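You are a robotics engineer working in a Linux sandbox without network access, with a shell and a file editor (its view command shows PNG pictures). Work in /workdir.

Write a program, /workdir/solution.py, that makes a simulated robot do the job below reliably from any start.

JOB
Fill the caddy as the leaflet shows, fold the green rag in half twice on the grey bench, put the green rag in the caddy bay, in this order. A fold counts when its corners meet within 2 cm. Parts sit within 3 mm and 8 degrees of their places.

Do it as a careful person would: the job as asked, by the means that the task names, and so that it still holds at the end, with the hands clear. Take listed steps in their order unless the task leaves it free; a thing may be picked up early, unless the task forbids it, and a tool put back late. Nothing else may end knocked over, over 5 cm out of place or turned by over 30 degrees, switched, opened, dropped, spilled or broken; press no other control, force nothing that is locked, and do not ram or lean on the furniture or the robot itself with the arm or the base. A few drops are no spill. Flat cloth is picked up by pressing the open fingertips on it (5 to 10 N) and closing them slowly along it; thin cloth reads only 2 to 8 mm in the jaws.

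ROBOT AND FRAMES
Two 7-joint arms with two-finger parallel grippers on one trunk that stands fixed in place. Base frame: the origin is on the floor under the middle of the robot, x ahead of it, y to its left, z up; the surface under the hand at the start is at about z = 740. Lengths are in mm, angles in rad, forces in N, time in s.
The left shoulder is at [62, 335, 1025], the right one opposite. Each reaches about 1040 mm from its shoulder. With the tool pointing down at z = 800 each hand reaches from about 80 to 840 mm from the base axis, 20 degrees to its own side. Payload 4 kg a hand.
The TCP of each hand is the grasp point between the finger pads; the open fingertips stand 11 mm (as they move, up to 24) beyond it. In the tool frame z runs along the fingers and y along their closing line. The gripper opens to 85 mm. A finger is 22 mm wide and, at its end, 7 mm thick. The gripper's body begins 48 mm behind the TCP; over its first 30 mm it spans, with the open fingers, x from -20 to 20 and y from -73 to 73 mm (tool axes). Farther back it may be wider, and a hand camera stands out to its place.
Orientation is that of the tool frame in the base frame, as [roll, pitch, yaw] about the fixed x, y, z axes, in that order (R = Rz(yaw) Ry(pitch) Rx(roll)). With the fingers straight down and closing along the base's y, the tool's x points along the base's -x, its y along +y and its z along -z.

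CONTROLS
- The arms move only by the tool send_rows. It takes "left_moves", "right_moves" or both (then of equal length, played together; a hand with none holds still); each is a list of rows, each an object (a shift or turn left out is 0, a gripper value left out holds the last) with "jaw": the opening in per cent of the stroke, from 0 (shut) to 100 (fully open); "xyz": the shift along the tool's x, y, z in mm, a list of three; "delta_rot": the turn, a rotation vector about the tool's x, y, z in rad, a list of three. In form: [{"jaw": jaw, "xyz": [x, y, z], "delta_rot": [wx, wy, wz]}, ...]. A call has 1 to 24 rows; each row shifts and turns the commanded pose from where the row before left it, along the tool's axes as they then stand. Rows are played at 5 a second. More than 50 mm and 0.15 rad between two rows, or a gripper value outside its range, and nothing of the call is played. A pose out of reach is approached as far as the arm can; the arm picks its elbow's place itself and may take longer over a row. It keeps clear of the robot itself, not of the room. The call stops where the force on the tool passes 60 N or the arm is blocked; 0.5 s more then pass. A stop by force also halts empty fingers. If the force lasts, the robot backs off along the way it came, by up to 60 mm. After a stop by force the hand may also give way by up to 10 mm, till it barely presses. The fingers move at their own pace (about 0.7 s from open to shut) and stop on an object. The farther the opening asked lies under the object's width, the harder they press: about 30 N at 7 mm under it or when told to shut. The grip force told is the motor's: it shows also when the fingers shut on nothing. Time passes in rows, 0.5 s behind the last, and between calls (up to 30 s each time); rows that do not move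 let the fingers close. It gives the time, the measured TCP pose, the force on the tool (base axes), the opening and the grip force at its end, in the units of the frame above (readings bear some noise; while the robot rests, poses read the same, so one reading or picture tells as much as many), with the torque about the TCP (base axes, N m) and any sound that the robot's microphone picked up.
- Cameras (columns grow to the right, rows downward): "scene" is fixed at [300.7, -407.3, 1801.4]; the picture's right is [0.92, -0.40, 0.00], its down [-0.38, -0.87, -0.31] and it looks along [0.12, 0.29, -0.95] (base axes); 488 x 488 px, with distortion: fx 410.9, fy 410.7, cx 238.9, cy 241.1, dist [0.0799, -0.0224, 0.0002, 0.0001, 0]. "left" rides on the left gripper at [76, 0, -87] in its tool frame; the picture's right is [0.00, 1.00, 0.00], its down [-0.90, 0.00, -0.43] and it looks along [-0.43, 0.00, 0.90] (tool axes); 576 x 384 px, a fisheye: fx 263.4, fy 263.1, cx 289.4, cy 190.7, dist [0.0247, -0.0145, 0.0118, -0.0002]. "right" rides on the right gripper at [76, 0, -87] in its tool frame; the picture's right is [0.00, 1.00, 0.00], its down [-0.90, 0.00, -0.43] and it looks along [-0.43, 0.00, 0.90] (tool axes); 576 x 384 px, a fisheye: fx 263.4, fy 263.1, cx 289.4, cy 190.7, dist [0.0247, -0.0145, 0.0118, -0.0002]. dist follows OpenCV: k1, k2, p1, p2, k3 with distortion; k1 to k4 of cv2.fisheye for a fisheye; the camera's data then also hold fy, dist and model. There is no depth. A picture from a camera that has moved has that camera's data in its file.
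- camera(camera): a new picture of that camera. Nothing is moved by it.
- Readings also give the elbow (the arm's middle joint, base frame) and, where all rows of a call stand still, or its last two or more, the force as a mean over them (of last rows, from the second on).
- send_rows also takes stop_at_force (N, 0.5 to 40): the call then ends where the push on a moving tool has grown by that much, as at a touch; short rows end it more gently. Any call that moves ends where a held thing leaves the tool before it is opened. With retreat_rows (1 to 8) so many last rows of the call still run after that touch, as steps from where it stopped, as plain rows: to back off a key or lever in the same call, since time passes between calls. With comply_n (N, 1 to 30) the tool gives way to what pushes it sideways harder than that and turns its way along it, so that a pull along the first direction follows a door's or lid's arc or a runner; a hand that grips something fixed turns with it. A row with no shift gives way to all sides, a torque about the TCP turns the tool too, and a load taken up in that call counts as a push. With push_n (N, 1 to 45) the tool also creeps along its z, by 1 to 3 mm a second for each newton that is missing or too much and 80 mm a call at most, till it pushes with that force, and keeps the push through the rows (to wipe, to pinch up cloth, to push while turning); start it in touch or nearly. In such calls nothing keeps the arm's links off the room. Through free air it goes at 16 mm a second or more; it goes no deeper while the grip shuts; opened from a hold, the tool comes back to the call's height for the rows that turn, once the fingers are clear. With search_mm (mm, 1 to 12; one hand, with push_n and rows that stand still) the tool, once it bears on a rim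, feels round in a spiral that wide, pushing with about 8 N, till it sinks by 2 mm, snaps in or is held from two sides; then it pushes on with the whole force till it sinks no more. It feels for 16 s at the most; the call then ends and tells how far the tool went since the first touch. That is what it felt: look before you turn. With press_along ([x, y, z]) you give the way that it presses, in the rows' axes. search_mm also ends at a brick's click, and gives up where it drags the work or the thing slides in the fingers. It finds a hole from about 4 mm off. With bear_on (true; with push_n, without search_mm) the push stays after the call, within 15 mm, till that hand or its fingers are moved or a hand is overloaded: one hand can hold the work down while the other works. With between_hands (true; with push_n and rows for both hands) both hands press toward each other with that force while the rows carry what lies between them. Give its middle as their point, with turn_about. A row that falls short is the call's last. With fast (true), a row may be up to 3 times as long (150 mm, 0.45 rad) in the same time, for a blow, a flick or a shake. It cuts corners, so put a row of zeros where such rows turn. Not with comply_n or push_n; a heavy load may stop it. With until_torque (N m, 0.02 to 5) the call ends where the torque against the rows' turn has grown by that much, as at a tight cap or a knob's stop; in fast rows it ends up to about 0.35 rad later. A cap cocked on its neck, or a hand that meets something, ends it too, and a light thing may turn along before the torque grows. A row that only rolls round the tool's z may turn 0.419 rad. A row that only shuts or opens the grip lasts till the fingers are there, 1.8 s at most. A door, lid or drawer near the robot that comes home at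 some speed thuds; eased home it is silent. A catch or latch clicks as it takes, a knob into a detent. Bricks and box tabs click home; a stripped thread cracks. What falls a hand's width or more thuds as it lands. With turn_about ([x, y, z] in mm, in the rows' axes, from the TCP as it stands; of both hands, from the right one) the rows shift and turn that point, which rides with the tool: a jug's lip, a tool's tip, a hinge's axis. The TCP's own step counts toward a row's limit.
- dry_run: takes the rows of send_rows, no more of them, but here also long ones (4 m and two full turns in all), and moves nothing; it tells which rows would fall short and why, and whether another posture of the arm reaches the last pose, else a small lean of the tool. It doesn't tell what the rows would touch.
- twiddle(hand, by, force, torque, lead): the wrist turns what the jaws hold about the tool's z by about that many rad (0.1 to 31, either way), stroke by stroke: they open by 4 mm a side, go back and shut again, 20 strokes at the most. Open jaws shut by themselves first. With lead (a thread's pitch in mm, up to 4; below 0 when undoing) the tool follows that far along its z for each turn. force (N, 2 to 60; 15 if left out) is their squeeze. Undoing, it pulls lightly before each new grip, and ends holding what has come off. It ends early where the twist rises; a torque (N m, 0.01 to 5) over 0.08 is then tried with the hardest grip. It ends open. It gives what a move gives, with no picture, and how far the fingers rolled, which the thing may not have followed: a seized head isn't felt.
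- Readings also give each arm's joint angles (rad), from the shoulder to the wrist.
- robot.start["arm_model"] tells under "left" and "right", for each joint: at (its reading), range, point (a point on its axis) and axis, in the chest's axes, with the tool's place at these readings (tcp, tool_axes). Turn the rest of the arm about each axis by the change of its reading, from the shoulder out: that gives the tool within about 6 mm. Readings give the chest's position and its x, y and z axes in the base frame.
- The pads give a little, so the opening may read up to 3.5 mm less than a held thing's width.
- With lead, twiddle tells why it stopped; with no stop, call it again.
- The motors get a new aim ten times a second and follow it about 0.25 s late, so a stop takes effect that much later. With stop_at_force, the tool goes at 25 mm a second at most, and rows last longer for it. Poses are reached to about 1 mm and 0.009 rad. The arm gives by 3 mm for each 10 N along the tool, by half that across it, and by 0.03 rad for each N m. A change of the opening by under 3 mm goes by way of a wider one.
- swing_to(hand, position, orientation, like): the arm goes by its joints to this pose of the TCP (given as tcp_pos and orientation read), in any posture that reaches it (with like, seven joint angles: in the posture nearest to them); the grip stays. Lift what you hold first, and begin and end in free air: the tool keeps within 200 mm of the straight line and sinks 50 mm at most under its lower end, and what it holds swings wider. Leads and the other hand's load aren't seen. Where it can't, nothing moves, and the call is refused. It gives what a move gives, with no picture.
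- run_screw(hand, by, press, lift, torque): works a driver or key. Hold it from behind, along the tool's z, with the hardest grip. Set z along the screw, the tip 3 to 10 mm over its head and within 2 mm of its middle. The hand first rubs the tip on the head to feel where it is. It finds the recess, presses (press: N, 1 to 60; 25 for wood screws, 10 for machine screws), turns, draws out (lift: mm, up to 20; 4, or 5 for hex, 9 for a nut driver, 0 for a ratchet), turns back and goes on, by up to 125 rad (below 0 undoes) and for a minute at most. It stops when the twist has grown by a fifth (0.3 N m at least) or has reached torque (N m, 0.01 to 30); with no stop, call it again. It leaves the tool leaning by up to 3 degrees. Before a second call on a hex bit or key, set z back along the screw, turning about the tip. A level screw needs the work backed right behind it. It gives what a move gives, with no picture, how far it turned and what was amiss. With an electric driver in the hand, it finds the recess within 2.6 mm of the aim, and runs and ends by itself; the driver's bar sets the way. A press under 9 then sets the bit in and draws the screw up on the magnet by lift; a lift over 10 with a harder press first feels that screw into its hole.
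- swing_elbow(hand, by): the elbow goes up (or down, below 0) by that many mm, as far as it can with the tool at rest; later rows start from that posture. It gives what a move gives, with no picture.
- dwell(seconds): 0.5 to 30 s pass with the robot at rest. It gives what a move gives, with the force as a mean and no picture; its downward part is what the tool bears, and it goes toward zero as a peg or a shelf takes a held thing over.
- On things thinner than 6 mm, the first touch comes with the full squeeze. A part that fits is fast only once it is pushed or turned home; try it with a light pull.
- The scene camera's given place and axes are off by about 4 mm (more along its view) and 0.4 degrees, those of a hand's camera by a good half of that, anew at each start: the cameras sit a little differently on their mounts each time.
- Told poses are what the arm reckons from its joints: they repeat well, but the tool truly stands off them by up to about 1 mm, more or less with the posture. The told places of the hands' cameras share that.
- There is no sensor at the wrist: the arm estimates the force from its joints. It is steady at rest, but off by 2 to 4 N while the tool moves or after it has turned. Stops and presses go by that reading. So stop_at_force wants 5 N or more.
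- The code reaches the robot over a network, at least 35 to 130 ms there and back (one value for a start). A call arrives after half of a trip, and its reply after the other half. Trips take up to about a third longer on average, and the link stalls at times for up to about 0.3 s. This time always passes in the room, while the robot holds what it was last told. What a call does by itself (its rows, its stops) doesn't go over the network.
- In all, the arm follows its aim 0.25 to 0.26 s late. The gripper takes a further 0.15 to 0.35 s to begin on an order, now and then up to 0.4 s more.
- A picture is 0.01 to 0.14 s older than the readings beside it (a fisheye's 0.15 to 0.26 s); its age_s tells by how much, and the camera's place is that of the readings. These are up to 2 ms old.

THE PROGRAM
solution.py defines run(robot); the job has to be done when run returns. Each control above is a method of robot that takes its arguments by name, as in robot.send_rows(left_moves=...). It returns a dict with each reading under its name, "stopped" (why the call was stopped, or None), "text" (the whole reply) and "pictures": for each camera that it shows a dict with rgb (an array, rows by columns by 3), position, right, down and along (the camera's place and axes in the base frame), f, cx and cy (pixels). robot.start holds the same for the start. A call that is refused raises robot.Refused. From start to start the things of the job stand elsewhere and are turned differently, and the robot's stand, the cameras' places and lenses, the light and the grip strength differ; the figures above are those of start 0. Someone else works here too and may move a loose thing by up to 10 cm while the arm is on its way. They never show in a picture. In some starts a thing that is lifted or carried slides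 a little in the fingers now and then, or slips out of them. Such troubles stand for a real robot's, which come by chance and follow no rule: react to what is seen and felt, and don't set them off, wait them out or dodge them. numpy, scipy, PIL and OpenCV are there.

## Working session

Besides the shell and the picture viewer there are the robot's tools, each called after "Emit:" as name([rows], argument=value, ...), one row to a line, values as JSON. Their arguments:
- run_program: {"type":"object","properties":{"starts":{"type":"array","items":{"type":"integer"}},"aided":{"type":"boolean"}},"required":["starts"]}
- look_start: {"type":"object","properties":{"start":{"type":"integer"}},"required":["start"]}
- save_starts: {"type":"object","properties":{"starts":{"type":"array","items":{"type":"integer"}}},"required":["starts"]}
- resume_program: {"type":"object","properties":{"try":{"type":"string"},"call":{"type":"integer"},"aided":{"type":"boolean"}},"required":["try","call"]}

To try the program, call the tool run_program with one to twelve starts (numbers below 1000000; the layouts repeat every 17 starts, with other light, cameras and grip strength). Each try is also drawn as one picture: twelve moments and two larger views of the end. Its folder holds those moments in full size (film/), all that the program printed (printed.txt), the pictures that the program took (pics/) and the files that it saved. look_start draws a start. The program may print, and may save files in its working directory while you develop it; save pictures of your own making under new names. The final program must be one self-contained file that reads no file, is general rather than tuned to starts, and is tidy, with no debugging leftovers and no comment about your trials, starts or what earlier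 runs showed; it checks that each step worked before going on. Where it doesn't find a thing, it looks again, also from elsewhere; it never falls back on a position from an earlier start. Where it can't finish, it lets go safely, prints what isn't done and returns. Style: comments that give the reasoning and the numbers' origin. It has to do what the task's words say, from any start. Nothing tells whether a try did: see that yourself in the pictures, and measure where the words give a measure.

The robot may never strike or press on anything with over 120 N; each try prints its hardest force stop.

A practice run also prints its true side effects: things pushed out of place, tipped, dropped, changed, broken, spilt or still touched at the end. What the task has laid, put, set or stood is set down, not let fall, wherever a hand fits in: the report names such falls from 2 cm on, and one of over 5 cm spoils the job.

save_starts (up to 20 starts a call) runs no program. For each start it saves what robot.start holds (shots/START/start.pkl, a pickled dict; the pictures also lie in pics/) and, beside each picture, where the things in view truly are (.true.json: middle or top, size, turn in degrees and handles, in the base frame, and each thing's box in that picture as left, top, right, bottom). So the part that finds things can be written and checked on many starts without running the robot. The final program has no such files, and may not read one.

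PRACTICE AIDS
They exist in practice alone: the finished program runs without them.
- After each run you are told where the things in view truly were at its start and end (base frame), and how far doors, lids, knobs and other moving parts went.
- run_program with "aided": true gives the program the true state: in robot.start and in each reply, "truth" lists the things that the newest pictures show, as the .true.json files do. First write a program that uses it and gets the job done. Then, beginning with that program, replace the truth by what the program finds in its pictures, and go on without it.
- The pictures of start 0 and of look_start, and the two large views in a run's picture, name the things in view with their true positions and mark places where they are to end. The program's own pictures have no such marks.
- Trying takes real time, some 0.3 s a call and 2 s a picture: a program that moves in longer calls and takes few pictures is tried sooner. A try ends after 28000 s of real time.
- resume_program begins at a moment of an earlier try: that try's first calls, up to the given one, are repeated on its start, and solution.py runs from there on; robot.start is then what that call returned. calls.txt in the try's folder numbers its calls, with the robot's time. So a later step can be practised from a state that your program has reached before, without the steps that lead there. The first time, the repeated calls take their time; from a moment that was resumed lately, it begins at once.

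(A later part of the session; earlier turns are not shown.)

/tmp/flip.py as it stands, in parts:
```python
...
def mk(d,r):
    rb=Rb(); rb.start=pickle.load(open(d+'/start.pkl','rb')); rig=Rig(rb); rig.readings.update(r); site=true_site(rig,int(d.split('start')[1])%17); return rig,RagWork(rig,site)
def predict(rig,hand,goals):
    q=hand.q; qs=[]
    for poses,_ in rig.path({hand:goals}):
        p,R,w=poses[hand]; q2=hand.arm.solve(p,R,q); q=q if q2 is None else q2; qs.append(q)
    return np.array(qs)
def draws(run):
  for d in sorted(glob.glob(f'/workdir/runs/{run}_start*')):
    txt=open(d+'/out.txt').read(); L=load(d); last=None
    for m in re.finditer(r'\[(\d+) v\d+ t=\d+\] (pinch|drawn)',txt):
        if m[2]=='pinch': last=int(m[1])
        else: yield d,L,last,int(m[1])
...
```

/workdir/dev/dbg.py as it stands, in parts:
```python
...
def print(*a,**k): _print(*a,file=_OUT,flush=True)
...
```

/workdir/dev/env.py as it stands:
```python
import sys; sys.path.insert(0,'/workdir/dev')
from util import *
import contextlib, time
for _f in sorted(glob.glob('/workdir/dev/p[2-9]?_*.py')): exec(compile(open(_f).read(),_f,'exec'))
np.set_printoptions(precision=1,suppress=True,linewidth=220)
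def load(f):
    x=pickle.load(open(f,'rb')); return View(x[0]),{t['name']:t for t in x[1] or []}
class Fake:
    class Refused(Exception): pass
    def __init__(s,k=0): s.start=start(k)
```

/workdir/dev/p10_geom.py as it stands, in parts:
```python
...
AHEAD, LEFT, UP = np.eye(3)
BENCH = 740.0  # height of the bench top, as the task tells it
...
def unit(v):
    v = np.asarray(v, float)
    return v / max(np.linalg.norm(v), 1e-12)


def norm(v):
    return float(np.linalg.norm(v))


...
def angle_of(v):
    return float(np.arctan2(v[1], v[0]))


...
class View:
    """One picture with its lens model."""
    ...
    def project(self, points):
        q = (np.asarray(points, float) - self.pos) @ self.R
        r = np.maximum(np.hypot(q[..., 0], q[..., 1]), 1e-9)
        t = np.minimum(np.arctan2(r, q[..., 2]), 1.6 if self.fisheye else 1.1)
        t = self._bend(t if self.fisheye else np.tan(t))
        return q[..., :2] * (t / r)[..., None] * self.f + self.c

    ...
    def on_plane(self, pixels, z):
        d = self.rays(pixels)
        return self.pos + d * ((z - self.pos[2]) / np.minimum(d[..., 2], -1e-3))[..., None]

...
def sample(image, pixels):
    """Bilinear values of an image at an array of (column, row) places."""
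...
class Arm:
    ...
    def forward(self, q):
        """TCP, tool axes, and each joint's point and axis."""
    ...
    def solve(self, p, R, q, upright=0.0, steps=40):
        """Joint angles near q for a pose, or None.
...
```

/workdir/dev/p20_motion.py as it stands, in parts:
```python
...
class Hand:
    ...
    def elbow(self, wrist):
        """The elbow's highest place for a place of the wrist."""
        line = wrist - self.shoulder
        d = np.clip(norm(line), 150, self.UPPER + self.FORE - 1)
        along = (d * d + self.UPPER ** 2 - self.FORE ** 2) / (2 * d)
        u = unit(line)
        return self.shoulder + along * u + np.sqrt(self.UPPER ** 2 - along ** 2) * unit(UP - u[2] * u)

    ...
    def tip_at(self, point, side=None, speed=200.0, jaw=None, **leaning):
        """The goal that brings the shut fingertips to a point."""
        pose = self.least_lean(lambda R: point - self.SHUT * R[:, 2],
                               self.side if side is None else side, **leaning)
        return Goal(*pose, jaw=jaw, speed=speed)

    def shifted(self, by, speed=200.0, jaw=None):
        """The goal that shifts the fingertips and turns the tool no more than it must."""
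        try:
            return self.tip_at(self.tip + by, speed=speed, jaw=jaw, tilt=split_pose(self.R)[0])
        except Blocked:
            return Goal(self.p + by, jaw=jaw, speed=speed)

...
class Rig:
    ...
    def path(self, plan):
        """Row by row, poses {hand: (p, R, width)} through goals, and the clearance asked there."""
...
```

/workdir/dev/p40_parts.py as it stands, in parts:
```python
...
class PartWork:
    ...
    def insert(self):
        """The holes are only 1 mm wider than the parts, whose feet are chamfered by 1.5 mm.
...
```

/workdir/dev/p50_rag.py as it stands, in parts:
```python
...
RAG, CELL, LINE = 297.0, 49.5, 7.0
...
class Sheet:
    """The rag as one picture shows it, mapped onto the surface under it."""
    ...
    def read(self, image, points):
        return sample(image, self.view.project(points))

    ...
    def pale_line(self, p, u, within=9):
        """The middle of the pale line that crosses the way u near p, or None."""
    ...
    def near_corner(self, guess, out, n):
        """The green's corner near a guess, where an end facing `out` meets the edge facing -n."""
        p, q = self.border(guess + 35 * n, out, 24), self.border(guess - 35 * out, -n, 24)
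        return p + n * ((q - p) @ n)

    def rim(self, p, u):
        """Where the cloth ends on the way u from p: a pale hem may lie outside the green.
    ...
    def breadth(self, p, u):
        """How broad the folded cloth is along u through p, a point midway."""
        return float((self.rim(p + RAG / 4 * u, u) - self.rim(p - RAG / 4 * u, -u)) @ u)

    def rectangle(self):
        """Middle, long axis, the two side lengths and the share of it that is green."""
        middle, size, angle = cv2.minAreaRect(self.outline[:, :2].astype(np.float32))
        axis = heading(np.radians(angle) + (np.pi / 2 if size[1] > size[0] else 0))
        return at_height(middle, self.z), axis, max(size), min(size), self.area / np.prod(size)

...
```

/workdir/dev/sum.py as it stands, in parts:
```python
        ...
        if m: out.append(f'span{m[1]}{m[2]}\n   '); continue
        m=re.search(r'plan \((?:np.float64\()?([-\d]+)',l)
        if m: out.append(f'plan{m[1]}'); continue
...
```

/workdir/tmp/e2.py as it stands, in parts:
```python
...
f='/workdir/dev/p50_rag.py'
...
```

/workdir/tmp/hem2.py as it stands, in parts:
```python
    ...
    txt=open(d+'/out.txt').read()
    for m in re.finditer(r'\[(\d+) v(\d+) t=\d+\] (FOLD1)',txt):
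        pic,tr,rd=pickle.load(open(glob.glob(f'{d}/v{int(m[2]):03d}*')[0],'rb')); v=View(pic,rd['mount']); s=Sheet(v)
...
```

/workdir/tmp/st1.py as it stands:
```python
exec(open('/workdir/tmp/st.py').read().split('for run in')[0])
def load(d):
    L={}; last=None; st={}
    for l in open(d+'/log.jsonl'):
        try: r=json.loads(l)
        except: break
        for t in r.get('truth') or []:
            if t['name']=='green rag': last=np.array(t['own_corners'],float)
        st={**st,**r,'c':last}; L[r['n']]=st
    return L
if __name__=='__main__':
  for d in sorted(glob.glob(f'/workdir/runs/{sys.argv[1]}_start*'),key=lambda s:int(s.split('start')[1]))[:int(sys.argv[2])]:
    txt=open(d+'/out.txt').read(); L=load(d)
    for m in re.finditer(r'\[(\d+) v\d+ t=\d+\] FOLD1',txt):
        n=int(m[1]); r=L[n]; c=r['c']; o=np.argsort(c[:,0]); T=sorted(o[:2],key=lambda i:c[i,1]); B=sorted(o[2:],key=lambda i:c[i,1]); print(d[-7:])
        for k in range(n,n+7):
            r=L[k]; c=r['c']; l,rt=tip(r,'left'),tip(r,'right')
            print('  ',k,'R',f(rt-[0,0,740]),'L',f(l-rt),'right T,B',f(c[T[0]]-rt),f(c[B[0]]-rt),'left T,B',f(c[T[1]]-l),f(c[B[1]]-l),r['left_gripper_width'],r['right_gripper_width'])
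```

```bash
cd /workdir; cat /tmp/flip.py; cat tmp/st.py tmp/st2.py tmp/rb.py; python3 tmp/st.py 059; python3 tmp/st2.py 059
```

```text
import sys,glob,re,json,pickle; sys.path.insert(0,'/workdir/dev')
exec(open('/workdir/tmp/st1.py').read().split("if __name__")[0])
ns={}
for fn in 'p10_geom p20_motion p30_sight p35_things p38_site p50_rag t_site'.split(): exec(compile(open(f'/workdir/dev/{fn}.py').read(),fn,'exec'),ns)
globals().update({k:v for k,v in ns.items() if not k.startswith('__')})
class Rb:
    class Refused(Exception): pass
def mk(d,r):
    rb=Rb(); rb.start=pickle.load(open(d+'/start.pkl','rb')); rig=Rig(rb); rig.readings.update(r); site=true_site(rig,int(d.split('start')[1])%17); return rig,RagWork(rig,site)
def predict(rig,hand,goals):
    q=hand.q; qs=[]
    for poses,_ in rig.path({hand:goals}):
        p,R,w=poses[hand]; q2=hand.arm.solve(p,R,q); q=q if q2 is None else q2; qs.append(q)
    return np.array(qs)
def draws(run):
  for d in sorted(glob.glob(f'/workdir/runs/{run}_start*')):
    txt=open(d+'/out.txt').read(); L=load(d); last=None
    for m in re.finditer(r'\[(\d+) v\d+ t=\d+\] (pinch|drawn)',txt):
        if m[2]=='pinch': last=int(m[1])
        else: yield d,L,last,int(m[1])
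if __name__=='__main__':
  for d,L,a,b in draws('059'):
    rig,w=mk(d,L[a]); left=w.left; front=w.site.front
    aside = min(335, w.high - w.low - 100)
    run = np.array([max(np.sqrt(450 ** 2 - aside ** 2), w.near + 250 - front), aside, 0])
    edge, brink = (np.array([x, w.low + 60, BENCH]) for x in (front, w.brink))
    over, side = np.array([w.near + 110, w.mid, 960]), angle_of(run)
    lift = [left.shifted(30 * UP + 30 * unit(over - left.tip), 100)]
    qs=predict(rig,left,[*lift, left.tip_at(over), left.tip_at(edge + [110, 40, 400], side),left.tip_at(brink + 390 * UP, side), left.tip_at(brink + 150 * UP, side, 240),left.tip_at(edge + 0.25 * run + 80 * UP, side), left.tip_at(edge + run + 25 * UP, side)])
    print(d[-2:],a,'q0',np.round(left.q[:3],1).tolist(),'pred',np.round(qs[-1,:3],1).tolist(),'minq2 %.2f'%qs[:,1].min(),'real',np.round(L[b]['left_joint angles'][:3],1).tolist())
import sys,glob,re,json,numpy as np
from scipy.spatial.transform import Rotation
np.set_printoptions(precision=0,suppress=True,linewidth=220)
def tip(r,h): return np.array(r[h+'_tcp_pos'])+24.5*Rotation.from_euler('xyz',r[h+'_orientation']).as_matrix()[:,2]
def f(v): return '('+','.join(f'{x:3.0f}' for x in v)+')'
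for run in sys.argv[1:]:
  for d in sorted(glob.glob(f'/workdir/runs/{run}_start*'),key=lambda s:int(s.split('start')[1])):
    try: L={}; txt=open(d+'/out.txt').read()
    except: continue
    last=None; st={}
    for l in open(d+'/log.jsonl'):
        try: r=json.loads(l)
        except: break
        for t in r.get('truth') or []:
            if t['name']=='green rag': last=np.array(t['own_corners'],float)
        st={**st,**r,'c':last}; L[r['n']]=st
    ev=[(int(m[1]),m[2]) for m in re.finditer(r'\[(\d+) v\d+ t=\d+\] (FOLD1|F1|HALF|OVER|held \d|off|F2|BAY|STOWED)',txt)]
    for i,(n,e) in enumerate(ev):
        r=L[n]; c=r['c']
        if e=='FOLD1':
            l,rt=tip(r,'left'),tip(r,'right'); ee=(l-rt)*[1,1,0]; ee/=np.linalg.norm(ee); nn=np.cross(ee,[0,0,1])
            o=np.argsort(c@nn); T=sorted(o[:2],key=lambda i:c[i]@ee); B=[3-0,0]
            B=sorted(o[2:],key=lambda i:c[i]@ee); ids=[B[0],T[0],T[1],B[1]]  # Bf Tf Tm Bm
            print(d.split('/')[-1],'ang',f'{np.degrees(np.arctan2(ee[0],ee[1])):.0f}','R',f([(rt-c[T[0]])@nn,(rt-c[T[0]])@ee]),'L',f([(l-c[T[1]])@nn,(l-c[T[1]])@ee]),'far R',f([(rt-c[B[0]])@nn,(rt-c[B[0]])@ee]),'L',f([(l-c[B[1]])@nn,(l-c[B[1]])@ee]),end=' ')
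        elif e=='HALF':
            print('T-B right',f((c[ids[1]]-c[ids[0]])[:2]),'left',f((c[ids[2]]-c[ids[3]])[:2]),'len T,B',f([np.linalg.norm(c[ids[1]]-c[ids[2]]),np.linalg.norm(c[ids[0]]-c[ids[3]])]))
        elif e.startswith('held'):
            h=next(L[k] for k in range(n,0,-1) if L[k]['control']=='camera'); c0=h['c']; o=c0[ids[0]]*[1,1,0]+[0,0,740]
            print('    hover Tf',f((c0[ids[1]]-o)[:2]),'Tm,Bm-tip',f(c0[ids[2]]-tip(h,'left')),f(c0[ids[3]]-tip(h,'left')),'| held tip',f(tip(r,'left')-o),*[f(c[k]-o) for k in ids],end='')
        elif e=='F2': print(' | F2',*[f((c[k]-o)[:2]) for k in ids])
    print(end='')
exec(open('/workdir/tmp/st1.py').read().split("if __name__")[0])
for run in sys.argv[1:]:
  for d in sorted(glob.glob(f'/workdir/runs/{run}_start*'),key=lambda s:int(s.split('start')[1])):
    try: txt=open(d+'/out.txt').read(); L=load(d)
    except: continue
    for m in re.finditer(r'\[(\d+) v\d+ t=\d+\] (FOLD1|F2|BAY|STOWED|OVER)(.*)',txt):
        n=int(m[1]); r=L[n]; c=r['c']
        if m[2]=='FOLD1':
            o=np.argsort(c[:,0]); T=sorted(o[:2],key=lambda i:c[i,1]); B=sorted(o[2:],key=lambda i:c[i,1]); ids=[B[0],T[0],T[1],B[1]]
        if m[2]=='F2': q=c[ids]-c[ids[0]]; print(d[-7:],'bench out',f(-q[:,1]),'side',f(-q[:,0]),end=' ')
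        if m[2]=='OVER' and 'jut' in m[3] and int(m[3].split()[1])>36: print(m[3],end=' ')
        if m[2]=='BAY': q=c[ids]-c[ids[0]]; print('hang',f(-(c[ids]-tip(r,'left'))[:,2]),end=' ')
        if m[2]=='STOWED':
            R=Rotation.from_euler('xyz',r['left_orientation']).as_matrix(); u=R[:,1]*[1,1,0]; u/=np.linalg.norm(u); v=R[:,0]*[1,1,0]; v/=np.linalg.norm(v)
            u*=np.sign((c.mean(0)-tip(r,'left'))@u); v*=np.sign((c.mean(0)-tip(r,'left'))@v); q=c[ids]-c[ids[0]]
            print('bay out',f(q@u),'side',f(q@v),'z',f(c[ids,2]-746))
import sys,glob,re,os
for d in sorted(glob.glob(f'/workdir/runs/{sys.argv[1]}_start*'),key=lambda s:int(s.split('start')[1])):
    out=[]
    if not os.path.exists(d+'/out.txt'): continue
    if len(sys.argv)>3 and d.split('start')[1] not in sys.argv[3:]: continue
    txt=open(d+'/out.txt').read()
    if 'FILLED' in txt: txt=txt[txt.index('FILLED')+7:]
    elif 'site ' in txt: txt=txt[-300:]
    for l in txt.splitlines():
        l=l.rstrip(); m=re.match(r'\[(\d+) v(\d+) t=(\d+)\] (.*)',l)
        if not m: out.append('{'+l.strip()[:100]+'}'); continue
        n,v,t,s=m.groups()
        if s.startswith('layout'): continue
        if s.startswith('pinch'): s=re.sub(r' w| c',' ',s[6:]).replace('6.5 ','').replace('L ','L').replace('R ','R'); out.append(s+';')
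        elif s.startswith('laid'): p=s.split(); out.append(f'{p[0]} {p[2]} {p[4]} v{v}|')
        elif s.startswith('drawn'): out.append(s[6:]+f' v{v}')
        elif s.startswith(('held','off','QUARTER','STOWED','stroked','unstroked')) and sys.argv[2:3]!=['full']: out.append(s.split()[0]+' '+re.search(r'max (\d+)',s)[1]+(' '+s[s.index('centre'):s.index(' None')] if 'centre' in s else ''))
        else: out.append(f'<{t}s #{n} v{v} {s[:110]}>'.replace(', ',','))
    print(d.split('/')[-1],' '.join(out)); print()
059_start34 ang -0 R (127, 25) L (125,-30) far R (-54, 27) L (-51,-22) T-B right ( -9,  4) left ( -6,  4) len T,B (291,291)
    hover Tf ( -9,  6) Tm,Bm-tip (-55, -0, 24) (-46,  8, 19) | held tip ( 48, 25, 17) (  0,  7,  1) ( -6, 13,  2) (  1, -5, 12) (  1,  7, 21) | F2 (  1,  7) ( -6, 13) (  2, -6) (  1,  7)
059_start37 ang -2 R (125, 23) L (127,-25) far R (-53, 24) L (-54,-23) T-B right ( -2,  6) left ( -1,  0) len T,B (289,295)
    hover Tf ( -2,  6) Tm,Bm-tip (-47, -2, 23) (-47, -1, 19) | held tip ( 45, 27, 17) ( -4,  4,  1) ( -5, 10,  2) ( -1,  5, 20) ( -1,  7, 24) | F2 ( -4,  4) ( -5, 10) ( -1,  2) ( -4,  8)
059_start43 ang -3 R (126, 17) L (125,-31) far R (-53, 26) L (-60, -3) T-B right ( -6, 10) left ( -6,  3) len T,B (286,293)
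    hover Tf ( -5, 10) Tm,Bm-tip (-45,-15, 24) (-41,  1, 22) | held tip ( 44, 28, 18) ( -7,  6,  1) (-10, 17,  3) (  4, -4, 15) (  3, 10, 33) | F2 ( -7,  6) (-10, 17) (  1, -2) (  3,  5)
059_start43 ang -0 R (127, 28) L (128,-21) far R (-52, 22) L (-53,-27) T-B right ( -6, -3) left ( -7, -1) len T,B (293,292)
    hover Tf ( -5, -3) Tm,Bm-tip (-51, -8, 17) (-44, -4, 23) | held tip ( 43, 26, 16) ( -2,  5,  1) ( -6,  3,  3) ( -6,  8, 15) ( -1,  4, 28) | F2 ( -2,  5) ( -6,  3) ( -9,  5) ( -6,  5)
059_start44 ang -1 R (128, 23) L (125,-30) far R (-54, 28) L (-58,-22) T-B right ( -6,  8) left (  1,  3) len T,B (292,297)
    hover Tf ( -6,  8) Tm,Bm-tip (-51, -5, 25) (-52,  4, 17) | held tip ( 48, 27, 18) ( -4,  6,  1) ( -9, 14,  2) ( 13, -5,  6) ( -2, 13, 29) | F2 ( -4,  6) ( -8, 14) ( 13, -6) ( -2,  8)
059_start45 ang -3 R (128, 36) L (126,-29) far R (-51, 32) L (-53,-26) T-B right (-10, -1) left ( -8,  2) len T,B (295,292)
    hover Tf ( -9,  0) Tm,Bm-tip (-54,  1, 25) (-45,  2, 24) | held tip ( 47, 25, 17) ( -3,  2,  1) (-12,  2,  2) ( -4, -2, 16) (  3,  2, 27) | F2 ( -3,  2) (-11,  2) ( -6, -2) ( -1,  1)
059_start45 ang -1 R (125, 28) L (127,-31) far R (-51, 36) L (-53,-22) T-B right (-12,  9) left (-11,  7) len T,B (293,295)
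    hover Tf (-11,  9) Tm,Bm-tip (-52,-15, 24) (-43, -4, 17) | held tip ( 45, 29, 18) ( -4, 13,  1) (-14, 23,  3) ( -4, -1, 14) (  2, 13, 27) | F2 ( -5, 13) (-14, 23) ( -6,  0) ( -2, 12)
059_start47 ang -1 R (126, 21) L (127,-27) far R (-60, 17) L (-52,-14) T-B right ( -5,  5) left ( -3,  6) len T,B (293,291)
    hover Tf ( -5,  7) Tm,Bm-tip (-54, -5, 25) (-47, -5, 12) | held tip ( 50, 24, 17) (  1,  3,  1) ( -3, 11, 11) ( -1, -3, 25) (  3,  8, 20) | F2 (  1,  3) ( -4, 10) ( -2, -6) ( -1, 10)
059_start48 ang 0 R (129, 23) L (123,-28) far R (-55, 27) L (-52,-20) T-B right ( -6,  3) left ( -2,  2) len T,B (291,292)
    hover Tf ( -5,  3) Tm,Bm-tip (-44,-12, 21) (-43, -3, 20) | held tip ( 42, 27, 17) ( -5,  3,  1) (-11,  6,  2) (  3,  0, 12) ( -1, 10, 28) | F2 ( -5,  3) (-11,  6) (  5, -1) (  1,  7)
059_start49 ang -1 R (127, 20) L (125,-26) far R (-57, 24) L (-50,-20) T-B right ( -7,  7) left ( -4,  7) len T,B (289,290)
    hover Tf ( -7,  7) Tm,Bm-tip (-46, -6, 25) (-43, -3, 22) | held tip ( 41, 33, 17) (-10, -2,  1) (-17,  5,  1) ( -2,  4, 19) ( -2, 11, 28) | F2 (-10, -2) (-17,  5) ( -2,  3) ( -2,  9)
059_start50 ang -3 R (125, 20) L (121,-33) far R (-59, 33) L (-52,-20) T-B right ( -6,  9) left ( -7,  2) len T,B (285,291)
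    hover Tf ( -6, 10) Tm,Bm-tip (-51,-11, 25) (-45,  1, 22) | held tip ( 47, 30, 17) (  0, -2,  1) ( -6,  6, 12) ( 14, -8, 14) (  1, 13, 30) | F2 (  0, -2) ( -6,  7) ( 15, -9) (  3, 15)
start34 bench out ( -0, -6, 13, -0) side ( -0,  7, -1, -0)  jut 63 7.5 hang (106, 97,102, 90) bay out (  0, -3,  6,  0) side (  0, 11, 14, 14) z (  1,  1,  2,  6)
start37 bench out ( -0, -6,  2, -4) side ( -0,  1, -3, -0)  jut 67 8.5 hang (107, 96, 98, 86) bay out (  0, -7,  2,  5) side (  0,  3, -1, -3) z (  1,  2,  3,  4)
start43 bench out ( -0,-11,  8,  1) side ( -0,  3, -8,-10)  jut 55 7.7 hang ( 90, 77, 85, 72) bay out (  0, -8, 14, 15) side (  0,  3,-13,-15) z (  1,  4,  1,  3)
start43 bench out ( -0,  2, -0, -0) side ( -0,  4,  7,  4)  jut 61 8.0 hang (106,103, 96, 88) bay out (  0,  3,  2, 12) side (  0,  3,  5,  1) z (  1,  2,  4,  4)
start44 bench out ( -0, -8, 12, -2) side ( -0,  4,-17, -2)  jut 63 8.0 hang (104, 92,107, 92) bay out (  0, -6, 15, 11) side (  0,  3, -1, -1) z (  1,  2,  1,  3)
start45 bench out ( -0, -0,  4,  1) side ( -0,  8,  3, -2)  jut 58 6.7 hang ( 86, 88, 91, 80) bay out (  0,  3, 10,  8) side (  0,  5, -2, -1) z (  1,  3,  3,  5)
start45 bench out ( -0,-10, 13,  1) side ( -0,  9,  1, -3)  jut 61 5.2 hang ( 89, 84,100, 85) bay out (  0,  2, 27, 19) side (  0,  4,  4,  4) z (  1,  3,  1,  6)
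start47 bench out ( -0, -7,  9, -7) side ( -0,  5,  3,  2)  jut 67 8.5 hang (100, 93,105, 84) bay out (  0, -1, 22,  5) side (  0,  6,  7,  8) z (  1,  2,  1,  4)
start48 bench out ( -0, -3,  4, -4) side ( -0,  6,-10, -6)  jut 59 7.6 hang ( 85, 75, 76, 63) bay out (  0,  6,  9,  9) side (  0,  6, -0,  3) z (  1,  3,  4,  6)
start49 bench out ( -0, -7, -5,-11) side ( -0,  7, -8, -8)  jut 50 8.1 hang (117,109,108, 96) bay out (  0, -4, -0, -5) side (  0,  4, -2, -5) z (  1,  1,  7, 18)
start50 bench out ( -0, -9,  7,-17) side ( -0,  6,-15, -3)  jut 41 5.9 hang (124,115,119, 87) bay out (  0,  0,  3,-16) side (  0,  1, -3,  6) z (  1, 10, 10, 14)
```

```bash
cd /workdir; export OMP_NUM_THREADS=1; cat > /tmp/flip2.py <<'E'
exec(open('/tmp/flip.py').read().split("if __name__=='__main__':\n  for d,L,a,b")[0])
for d,L,a,b in draws('059'):
    rig,w=mk(d,L[a]); left=w.left; front=w.site.front
    if front>270: continue
    aside = min(335, w.high - w.low - 100)
    run = np.array([max(np.sqrt(450 ** 2 - aside ** 2), w.near + 250 - front), aside, 0])
    edge, brink = (np.array([x, w.low + 60, BENCH]) for x in (front, w.brink))
    over, side = np.array([w.near + 110, w.mid, 960]), angle_of(run)
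    lift = [left.shifted(30 * UP + 30 * unit(over - left.tip), 100)]
    g1=[*lift, left.tip_at(over), left.tip_at(edge + [110, 40, 400], side)]
    g2=[left.tip_at(brink + 390 * UP, side), left.tip_at(brink + 150 * UP, side, 240),left.tip_at(edge + 0.25 * run + 80 * UP, side), left.tip_at(edge + run + 25 * UP, side)]
    qs=predict(rig,left,g1+g2); q1=predict(rig,left,g1)[-1]
    p,R,pts,_=left.arm.forward(q1); dev=norm(pts[3]-left.elbow(p-left.WRIST*R[:,2]))
    up=left.arm.solve(p,R,q1,upright=0.5)
    rig.readings.update({'left_joint angles':up.tolist(),'left_tcp_pos':p.tolist(),'left_orientation':Rotation.from_matrix(R).as_euler('xyz').tolist()})
    q2=predict(rig,left,g2)
    print(d[-2:],a,front,'q1',np.round(q1[:3],2).tolist(),'dev %.0f'%dev,'minq2 %.2f'%qs[:,1].min(),'| up',np.round(up[:3],2).tolist(),'minq2 %.2f'%q2[:,1].min(),np.round(q2[-1,:3],1).tolist())
E
python3 /tmp/flip2.py
```

```text
37 215 260 q1 [0.77, 0.23, 0.08] dev 4 minq2 0.07 | up [0.77, 0.23, 0.08] minq2 0.07 [-0.1, 0.8, -0.0]
37 264 260 q1 [0.37, 0.26, -0.47] dev 37 minq2 0.10 | up [0.54, 0.24, -0.22] minq2 0.08 [-0.2, 0.8, -0.2]
37 307 260 q1 [0.21, 0.3, -0.73] dev 61 minq2 0.12 | up [0.47, 0.25, -0.33] minq2 0.09 [-0.2, 0.8, -0.3]
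38 396 210 q1 [-0.14, -0.09, -0.38] dev 19 minq2 -0.41 | up [-0.11, -0.09, -0.36] minq2 -0.41 [-0.7, 1.0, -0.6]
38 411 210 q1 [-0.68, -0.12, -0.82] dev 49 minq2 -0.90 | up [-0.51, -0.11, -0.69] minq2 -0.82 [-3.0, -0.8, -2.3]
38 444 210 q1 [0.36, -0.1, 0.05] dev 1 minq2 -0.35 | up [0.34, -0.1, 0.03] minq2 -0.35 [-0.5, 0.9, -0.1]
38 458 210 q1 [-0.05, -0.09, -0.3] dev 15 minq2 -0.40 | up [-0.03, -0.09, -0.29] minq2 -0.39 [-0.6, 0.9, -0.5]
38 472 210 q1 [-0.68, -0.12, -0.82] dev 49 minq2 -0.90 | up [-0.52, -0.11, -0.69] minq2 -0.82 [-3.0, -0.8, -2.3]
38 510 210 q1 [0.66, -0.11, 0.31] dev 15 minq2 -0.34 | up [0.6, -0.11, 0.26] minq2 -0.34 [-0.3, 0.9, 0.1]
44 221 260 q1 [0.97, 0.23, 0.38] dev 24 minq2 0.06 | up [0.89, 0.22, 0.26] minq2 0.06 [0.0, 0.8, 0.1]
44 234 260 q1 [0.73, 0.23, 0.04] dev 1 minq2 0.07 | up [0.74, 0.23, 0.06] minq2 0.07 [-0.1, 0.8, -0.0]
44 281 260 q1 [0.34, 0.27, -0.52] dev 40 minq2 0.10 | up [0.52, 0.24, -0.25] minq2 0.08 [-0.2, 0.8, -0.3]
47 206 210 q1 [0.45, -0.0, -0.13] dev 0 minq2 -0.18 | up [0.45, -0.0, -0.13] minq2 -0.18 [-0.3, 0.8, -0.2]
47 220 210 q1 [-0.33, 0.03, -0.92] dev 5 minq2 -0.94 | up [-0.32, 0.03, -0.91] minq2 -0.94 [-3.0, -0.9, -2.4]
47 243 210 q1 [0.3, 0.0, -0.28] dev 0 minq2 -0.19 | up [0.3, 0.0, -0.28] minq2 -0.19 [-0.4, 0.8, -0.3]
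47 284 210 q1 [0.27, 0.0, -0.31] dev 0 minq2 -0.19 | up [0.27, 0.0, -0.31] minq2 -0.19 [-0.4, 0.8, -0.3]
47 298 210 q1 [-0.41, 0.04, -1.02] dev 8 minq2 -0.95 | up [-0.4, 0.03, -1.0] minq2 -0.95 [-3.0, -0.9, -2.3]
47 327 210 q1 [0.38, 0.0, -0.2] dev 0 minq2 -0.18 | up [0.38, 0.0, -0.2] minq2 -0.18 [-0.4, 0.8, -0.2]
47 369 210 q1 [0.08, 0.01, -0.5] dev 1 minq2 -0.21 | up [0.08, 0.01, -0.5] minq2 -0.21 [-0.5, 0.9, -0.5]
47 480 210 q1 [0.61, -0.0, 0.03] dev 0 minq2 -0.17 | up [0.61, -0.0, 0.03] minq2 -0.17 [-0.3, 0.8, -0.1]
47 495 210 q1 [-0.23, 0.02, -0.82] dev 4 minq2 -0.30 | up [-0.22, 0.02, -0.81] minq2 -0.30 [-0.6, 1.0, -0.8]
```

```bash
cd /workdir; export OMP_NUM_THREADS=1; sed -e 's/q1=predict(rig,left,g1)\[-1\]/q1=predict(rig,left,g1[:2])[-1]/; s/q2=predict(rig,left,g2)/q2=predict(rig,left,g1[2:]+g2)/' /tmp/flip2.py > /tmp/flip3.py; python3 /tmp/flip3.py
```

```text
37 215 260 q1 [0.23, 0.29, -0.12] dev 14 minq2 0.07 | up [0.31, 0.28, -0.02] minq2 0.07 [-0.0, 0.8, 0.1]
37 264 260 q1 [-0.42, 0.51, -1.11] dev 145 minq2 0.10 | up [0.09, 0.3, -0.31] minq2 0.07 [-0.1, 0.8, -0.0]
37 307 260 q1 [-0.51, 0.78, -1.53] dev 253 minq2 0.12 | up [0.05, 0.31, -0.36] minq2 0.07 [-0.1, 0.8, -0.1]
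38 396 210 q1 [-0.39, 0.26, -0.33] dev 30 minq2 -0.41 | up [-0.25, 0.25, -0.14] minq2 -0.38 [-0.6, 0.9, -0.4]
38 411 210 q1 [-0.67, 0.32, -0.71] dev 70 minq2 -0.90 | up [-0.36, 0.26, -0.29] minq2 -0.43 [-0.8, 1.0, -0.7]
38 444 210 q1 [0.07, 0.24, 0.26] dev 19 minq2 -0.35 | up [0.01, 0.24, 0.17] minq2 -0.36 [-0.5, 0.9, -0.2]
38 458 210 q1 [-0.25, 0.25, -0.14] dev 14 minq2 -0.40 | up [-0.17, 0.24, -0.05] minq2 -0.38 [-0.6, 0.9, -0.4]
38 472 210 q1 [-0.7, 0.33, -0.75] dev 75 minq2 -0.90 | up [-0.37, 0.26, -0.3] minq2 -0.42 [-0.7, 1.0, -0.7]
38 510 210 q1 [0.36, 0.27, 0.63] dev 52 minq2 -0.34 | up [0.15, 0.25, 0.36] minq2 -0.35 [-0.4, 0.9, -0.1]
44 221 260 q1 [0.5, 0.29, 0.19] dev 15 minq2 0.06 | up [0.44, 0.29, 0.12] minq2 0.06 [0.0, 0.8, 0.1]
44 234 260 q1 [0.4, 0.29, 0.07] dev 4 minq2 0.07 | up [0.4, 0.29, 0.06] minq2 0.07 [-0.1, 0.8, -0.1]
44 281 260 q1 [-0.2, 0.39, -0.77] dev 87 minq2 0.10 | up [0.17, 0.31, -0.24] minq2 0.07 [-0.1, 0.8, -0.1]
47 206 210 q1 [0.09, 0.24, -0.01] dev 2 minq2 -0.18 | up [0.11, 0.24, 0.03] minq2 -0.17 [-0.3, 0.8, -0.2]
47 220 210 q1 [-0.72, 0.49, -1.18] dev 149 minq2 -0.94 | up [-0.22, 0.27, -0.4] minq2 -0.20 [-0.5, 0.9, -0.4]
47 243 210 q1 [-0.09, 0.25, -0.22] dev 20 minq2 -0.19 | up [0.02, 0.24, -0.09] minq2 -0.18 [-0.4, 0.8, -0.2]
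47 284 210 q1 [-0.01, 0.25, -0.13] dev 13 minq2 -0.19 | up [0.06, 0.24, -0.04] minq2 -0.18 [-0.4, 0.8, -0.3]
47 298 210 q1 [-0.78, 0.62, -1.39] dev 202 minq2 -0.95 | up [-0.24, 0.27, -0.42] minq2 -0.20 [-0.5, 0.9, -0.4]
47 327 210 q1 [0.07, 0.24, -0.03] dev 4 minq2 -0.18 | up [0.1, 0.24, 0.01] minq2 -0.18 [-0.4, 0.8, -0.2]
47 369 210 q1 [-0.25, 0.27, -0.44] dev 40 minq2 -0.21 | up [-0.06, 0.25, -0.19] minq2 -0.19 [-0.4, 0.8, -0.3]
47 480 210 q1 [0.2, 0.24, 0.13] dev 9 minq2 -0.17 | up [0.18, 0.24, 0.11] minq2 -0.17 [-0.3, 0.8, -0.1]
47 495 210 q1 [-0.66, 0.42, -1.04] dev 120 minq2 -0.30 | up [-0.2, 0.27, -0.37] minq2 -0.19 [-0.5, 0.9, -0.4]
```

```bash
cd /workdir; export OMP_NUM_THREADS=1; cat tmp/seq2.py; cat > tmp/cv.py <<'E'
# rectified crops round the corners: usage cv.py run kind
import sys,glob,re,pickle,json; sys.path.insert(0,'/workdir/dev')
ns={}
for fn in 'p10_geom p20_motion p30_sight p35_things p38_site p50_rag'.split(): exec(compile(open(f'/workdir/dev/{fn}.py').read(),fn,'exec'),ns)
globals().update({k:v for k,v in ns.items() if not k.startswith('__')})
def pics(runs,kind):
  for run in runs:
    for d in sorted(glob.glob(f'/workdir/runs/{run}_start*'),key=lambda s:int(s.split('start')[1])):
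        try: txt=open(d+'/out.txt').read()
        except: continue
        for m in re.finditer(r'\[(\d+) v(\d+) t=\d+\] ('+kind+')',txt):
            k=int(m[2])+(kind in('off','STOWED')); f=glob.glob(f'{d}/v{k:03d}_*.pkl')
            if not f: continue
            pic,truth,r=pickle.load(open(f[0],'rb')); t=[t for t in truth or [] if t['name']=='green rag']
            if not t: continue
            yield d.split('/')[-1]+f'/{k}',View(pic,r['mount']),np.array(t[0]['own_corners'],float),t[0]
def rect(view,c,z,half,px):
    s=np.arange(-half,half,1/px); X,Y=np.meshgrid(-s,-s,indexing='ij')
    return sample(view.rgb,view.project(np.dstack([c[0]+X,c[1]+Y,z+0*X])))
if __name__=='__main__':
    kind=sys.argv[2]; half=float(sys.argv[3]); px=float(sys.argv[4]); cols=int(sys.argv[5]); ims=[]
    for name,view,c,t in pics(sys.argv[1].split(','),kind):
        mid=c.mean(0) if half<80 else np.array(t['centre']); z=np.median(c[:,2]); im=rect(view,mid,z,half,px).copy()
        im=np.clip(im*(170/np.percentile(im,90)),0,255).astype(np.uint8)
        for i in np.argsort(c[:,2]):
            p=view.on_plane(view.project(c[i]),z); q=(int((mid[1]-p[1]+half)*px),int((mid[0]-p[0]+half)*px)); cv2.circle(im,q,2,(255,0,0),-1)
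        d=np.linalg.norm(c[:,None,:2]-c[None,:,:2],axis=2).max()
        cv2.putText(im,f'{name[9:]} {d:.0f}',(3,12),0,0.45,(255,255,0),1); ims.append(im)
    while len(ims)%cols: ims.append(0*ims[0])
    cv2.imwrite('/workdir/tmp/a.png',np.vstack([np.hstack(ims[i:i+cols]) for i in range(0,len(ims),cols)])[...,::-1])
E
python3 tmp/cv.py 059 STOWED 115 1.4 4; cp tmp/a.png tmp/b.png; python3 tmp/cv.py 059 off 115 1.4 4
```

```text
import sys; sys.path.insert(0,'/workdir/dev')
from env import *
# seq2.py cols size r run:k,k ... rectified views (radius r) with true corners
cols,size,r=int(sys.argv[1]),int(sys.argv[2]),int(sys.argv[3]); ims=[]
for a in sys.argv[4:]:
    run,_,ks=a.partition(':'); fs=sorted(glob.glob(f'/workdir/runs/{run}/v*.pkl'))
    for f in ([fs[int(k)-(int(k)>0)] for k in ks.split(',')] if ks else fs):
        pic,tr,rd=pickle.load(open(f,'rb')); v=View(pic,rd['mount']); t={x['name']:x for x in tr}.get('green rag')
        if not t: continue
        c=np.array(t['centre']); c[2]=748; st=np.linspace(-r,r,size)
        im=plane(v,c,-LEFT,-AHEAD,st,st).copy()
        for i,p in enumerate(t['own_corners']):
            q=v.on_plane(v.project(np.array(p)),c[2])-c; cv2.circle(im,(int((r-q[1])/r*size/2),int((r-q[0])/r*size/2)),2,[(255,0,0),(0,0,255),(255,0,255),(0,0,0)][i],-1)
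        ims.append(label(im,run[:3]+run[9:]+' '+os.path.basename(f)[2:4]))
save(grid(ims,min(len(ims),cols)))
```

View /workdir/tmp/a.png

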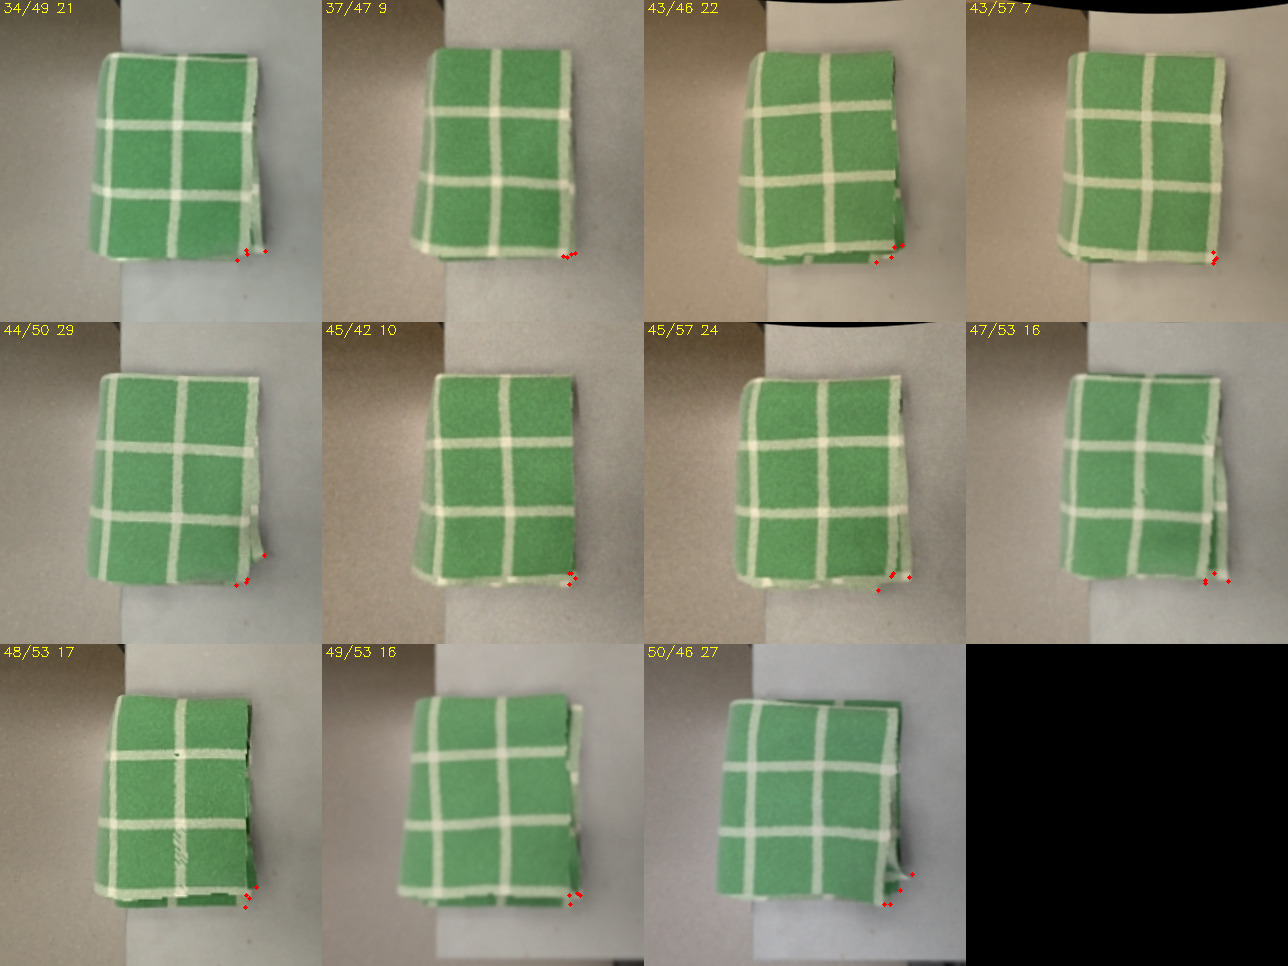

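View /workdir/tmp/b.png

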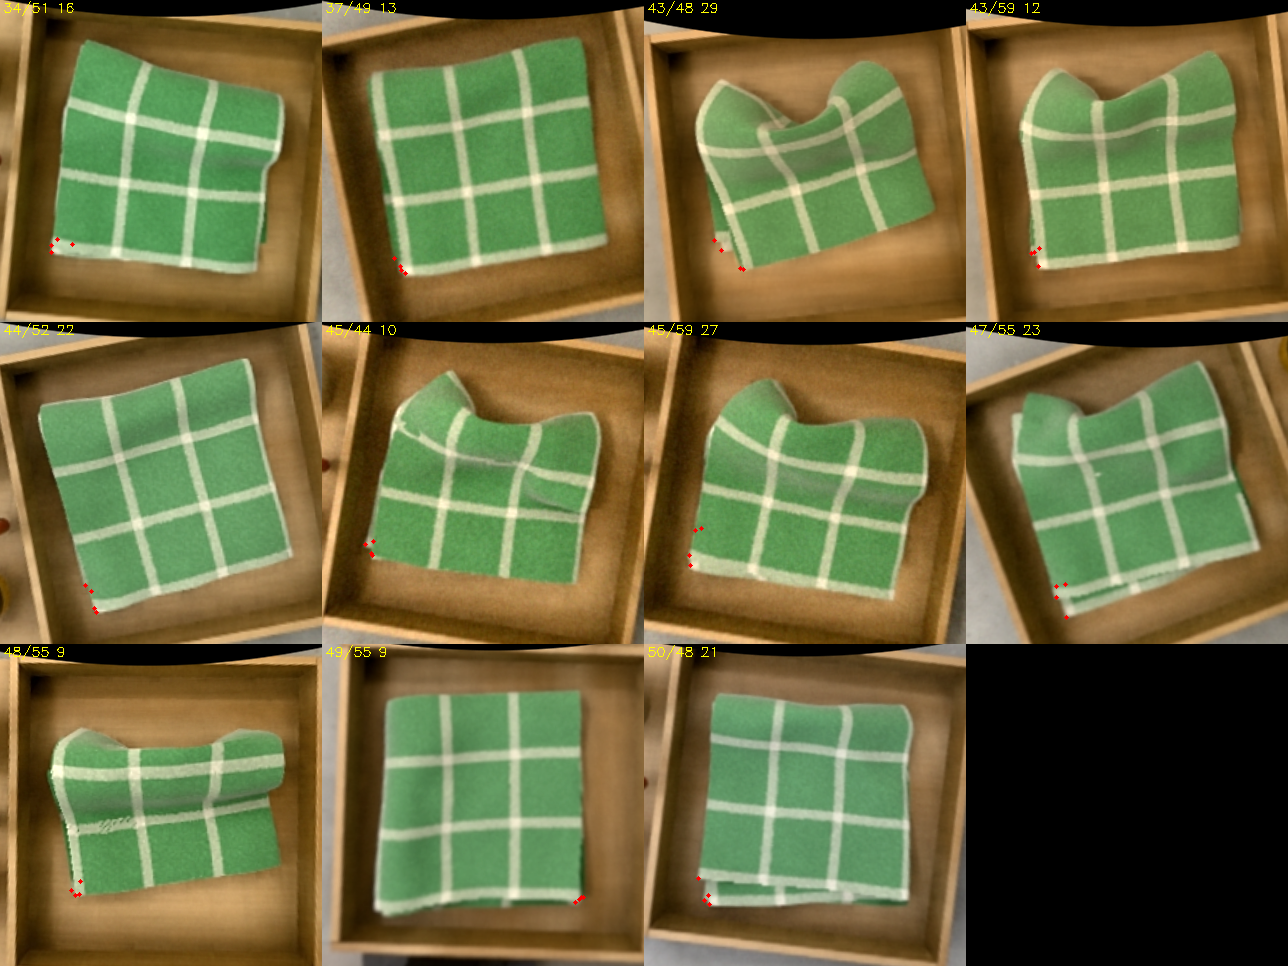

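```bash
cd /workdir; export OMP_NUM_THREADS=1; cat > tmp/lag.py <<'E'
exec(open('/workdir/tmp/cv.py').read().split("if __name__")[0])
for name,view,c,t in pics(sys.argv[1].split(','),'HALF'):
  try:
    sheet=Sheet(view); middle, axis, long, short, filled = sheet.rectangle(); e = axis * np.sign(axis[1]); n=np.cross(e,UP)
    free, taken = (sheet.near_corner(middle + way * RAG / 2 * e - RAG / 4 * n, way * e, n) for way in (-1, 1))
    hemmed, end = sheet.hemmed(free + 25 * n, free + 135 * n), sheet.rim(free + 48 * n, -e)
    o=np.argsort(c@e); R=sorted(o[:2],key=lambda i:c[i,2]); 
    out=[]
    for a in (25,75):
        en=sheet.rim(free+a*n,-e); line=sheet.pale_line(en+(50+LINE*hemmed)*e,e,14); out.append(None if line is None else round((line-en)@e-46-LINE*hemmed,1))
    for a in (25,75):
        en=sheet.rim(taken+a*n,e); line=sheet.pale_line(en-(50+LINE*(not hemmed))*e,e,14); out.append(None if line is None else round((en-line)@e-46-LINE*(not hemmed),1))
    print(name,'hem',int(hemmed),'s true',round((c[R[1]]-c[R[0]])@e,1),'d',round((c[R[1]]-c[R[0]])@n,1),'lag R',out[:2],'L',out[2:],'end-Bf',round((end-c[R[0]])@e,1),'size %.0f %.0f'%(long,short),'breadth',[round(sheet.breadth(middle+y*e,n)) for y in(-120,-25,75)])
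  except Trouble as ex: print(name,ex)
E
python3 tmp/lag.py 055,056,057,058,059 2>&1 | sed 's/np.float64//g'
```

```text
055_start0/11 hem 1 s true 5.0 d -9.0 lag R [(1.0), (0.0)] L [(-9.0), (-7.0)] end-Bf 2.3 size 284 145 breadth [145, 144, 144]
055_start1/11 hem 0 s true -1.4 d -11.1 lag R [(-1.0), (-0.5)] L [(-4.5), (-4.0)] end-Bf -2.2 size 294 146 breadth [144, 145, 144]
055_start3/7 hem 1 s true 8.0 d -9.0 lag R [(2.5), (0.5)] L [(-8.0), (-3.5)] end-Bf 5.0 size 290 143 breadth [142, 143, 144]
055_start10/9 hem 1 s true 6.0 d -5.0 lag R [(0.5), (-0.5)] L [(-5.0), (-7.0)] end-Bf 6.3 size 289 145 breadth [143, 145, 143]
055_start13/8 hem 0 s true 7.0 d -4.0 lag R [(-0.0), (1.0)] L [(-3.5), (-5.5)] end-Bf 3.5 size 295 144 breadth [145, 146, 144]
055_start14/8 hem 1 s true 2.0 d -3.0 lag R [(0.5), (1.0)] L [(-1.0), (1.0)] end-Bf -2.7 size 302 149 breadth [149, 148, 146]
059_start34/47 hem 0 s true 4.1 d -9.0 lag R [(1.0), (-0.5)] L [None, (-4.5)] end-Bf 2.2 size 297 144 breadth [146, 145, 144]
059_start37/45 hem 0 s true 6.0 d -2.0 lag R [(1.0), (-1.0)] L [(-4.5), None] end-Bf 1.9 size 288 146 breadth [146, 146, 145]
059_start43/44 hem 1 s true 10.1 d -5.9 lag R [(3.0), (0.0)] L [(-10.0), (-6.0)] end-Bf 0.5 size 299 144 breadth [145, 144, 144]
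059_start43/55 hem 0 s true -3.0 d -6.0 lag R [(-1.0), (-1.0)] L [(-8.5), (-6.5)] end-Bf -1.4 size 298 145 breadth [146, 145, 145]
059_start44/48 hem 0 s true 8.0 d -6.0 lag R [(3.0), (1.5)] L [(-2.5), (-6.0)] end-Bf 3.1 size 295 144 breadth [146, 146, 146]
059_start45/40 hem 1 s true -0.7 d -10.0 lag R [(-0.5), (-0.5)] L [(-7.5), (-4.0)] end-Bf -1.6 size 298 143 breadth [145, 145, 146]
059_start45/55 hem 0 s true 9.5 d -11.6 lag R [(2.5), (-0.0)] L [(-7.5), (-5.0)] end-Bf 5.2 size 300 143 breadth [144, 143, 144]
059_start47/51 hem 0 s true 5.0 d -5.0 lag R [(2.0), (2.0)] L [None, (-9.5)] end-Bf 2.5 size 293 143 breadth [146, 145, 145]
059_start48/51 hem 1 s true 3.0 d -6.0 lag R [(0.5), (-0.0)] L [(-4.5), (-4.0)] end-Bf 1.0 size 299 146 breadth [146, 146, 145]
059_start49/51 hem 1 s true 7.1 d -6.9 lag R [(4.5), (0.5)] L [(-8.0), (-4.5)] end-Bf 2.5 size 295 145 breadth [145, 144, 144]
059_start50/44 hem 0 s true 8.9 d -6.1 lag R [(3.0), (0.0)] L [None, (-6.0)] end-Bf 4.5 size 296 144 breadth [146, 145, 143]
```

```bash
cd /workdir; export OMP_NUM_THREADS=1; python3 tmp/cv.py 059 HALF 175 1.2 3; python3 - <<'E'
import cv2
a=cv2.imread('/workdir/tmp/a.png'); import numpy as np
h=420; b=np.vstack([a[i*h+95:i*h+325] for i in range(4)]); cv2.imwrite('/workdir/tmp/a.png',b)
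E
```

```text
(no output)
```

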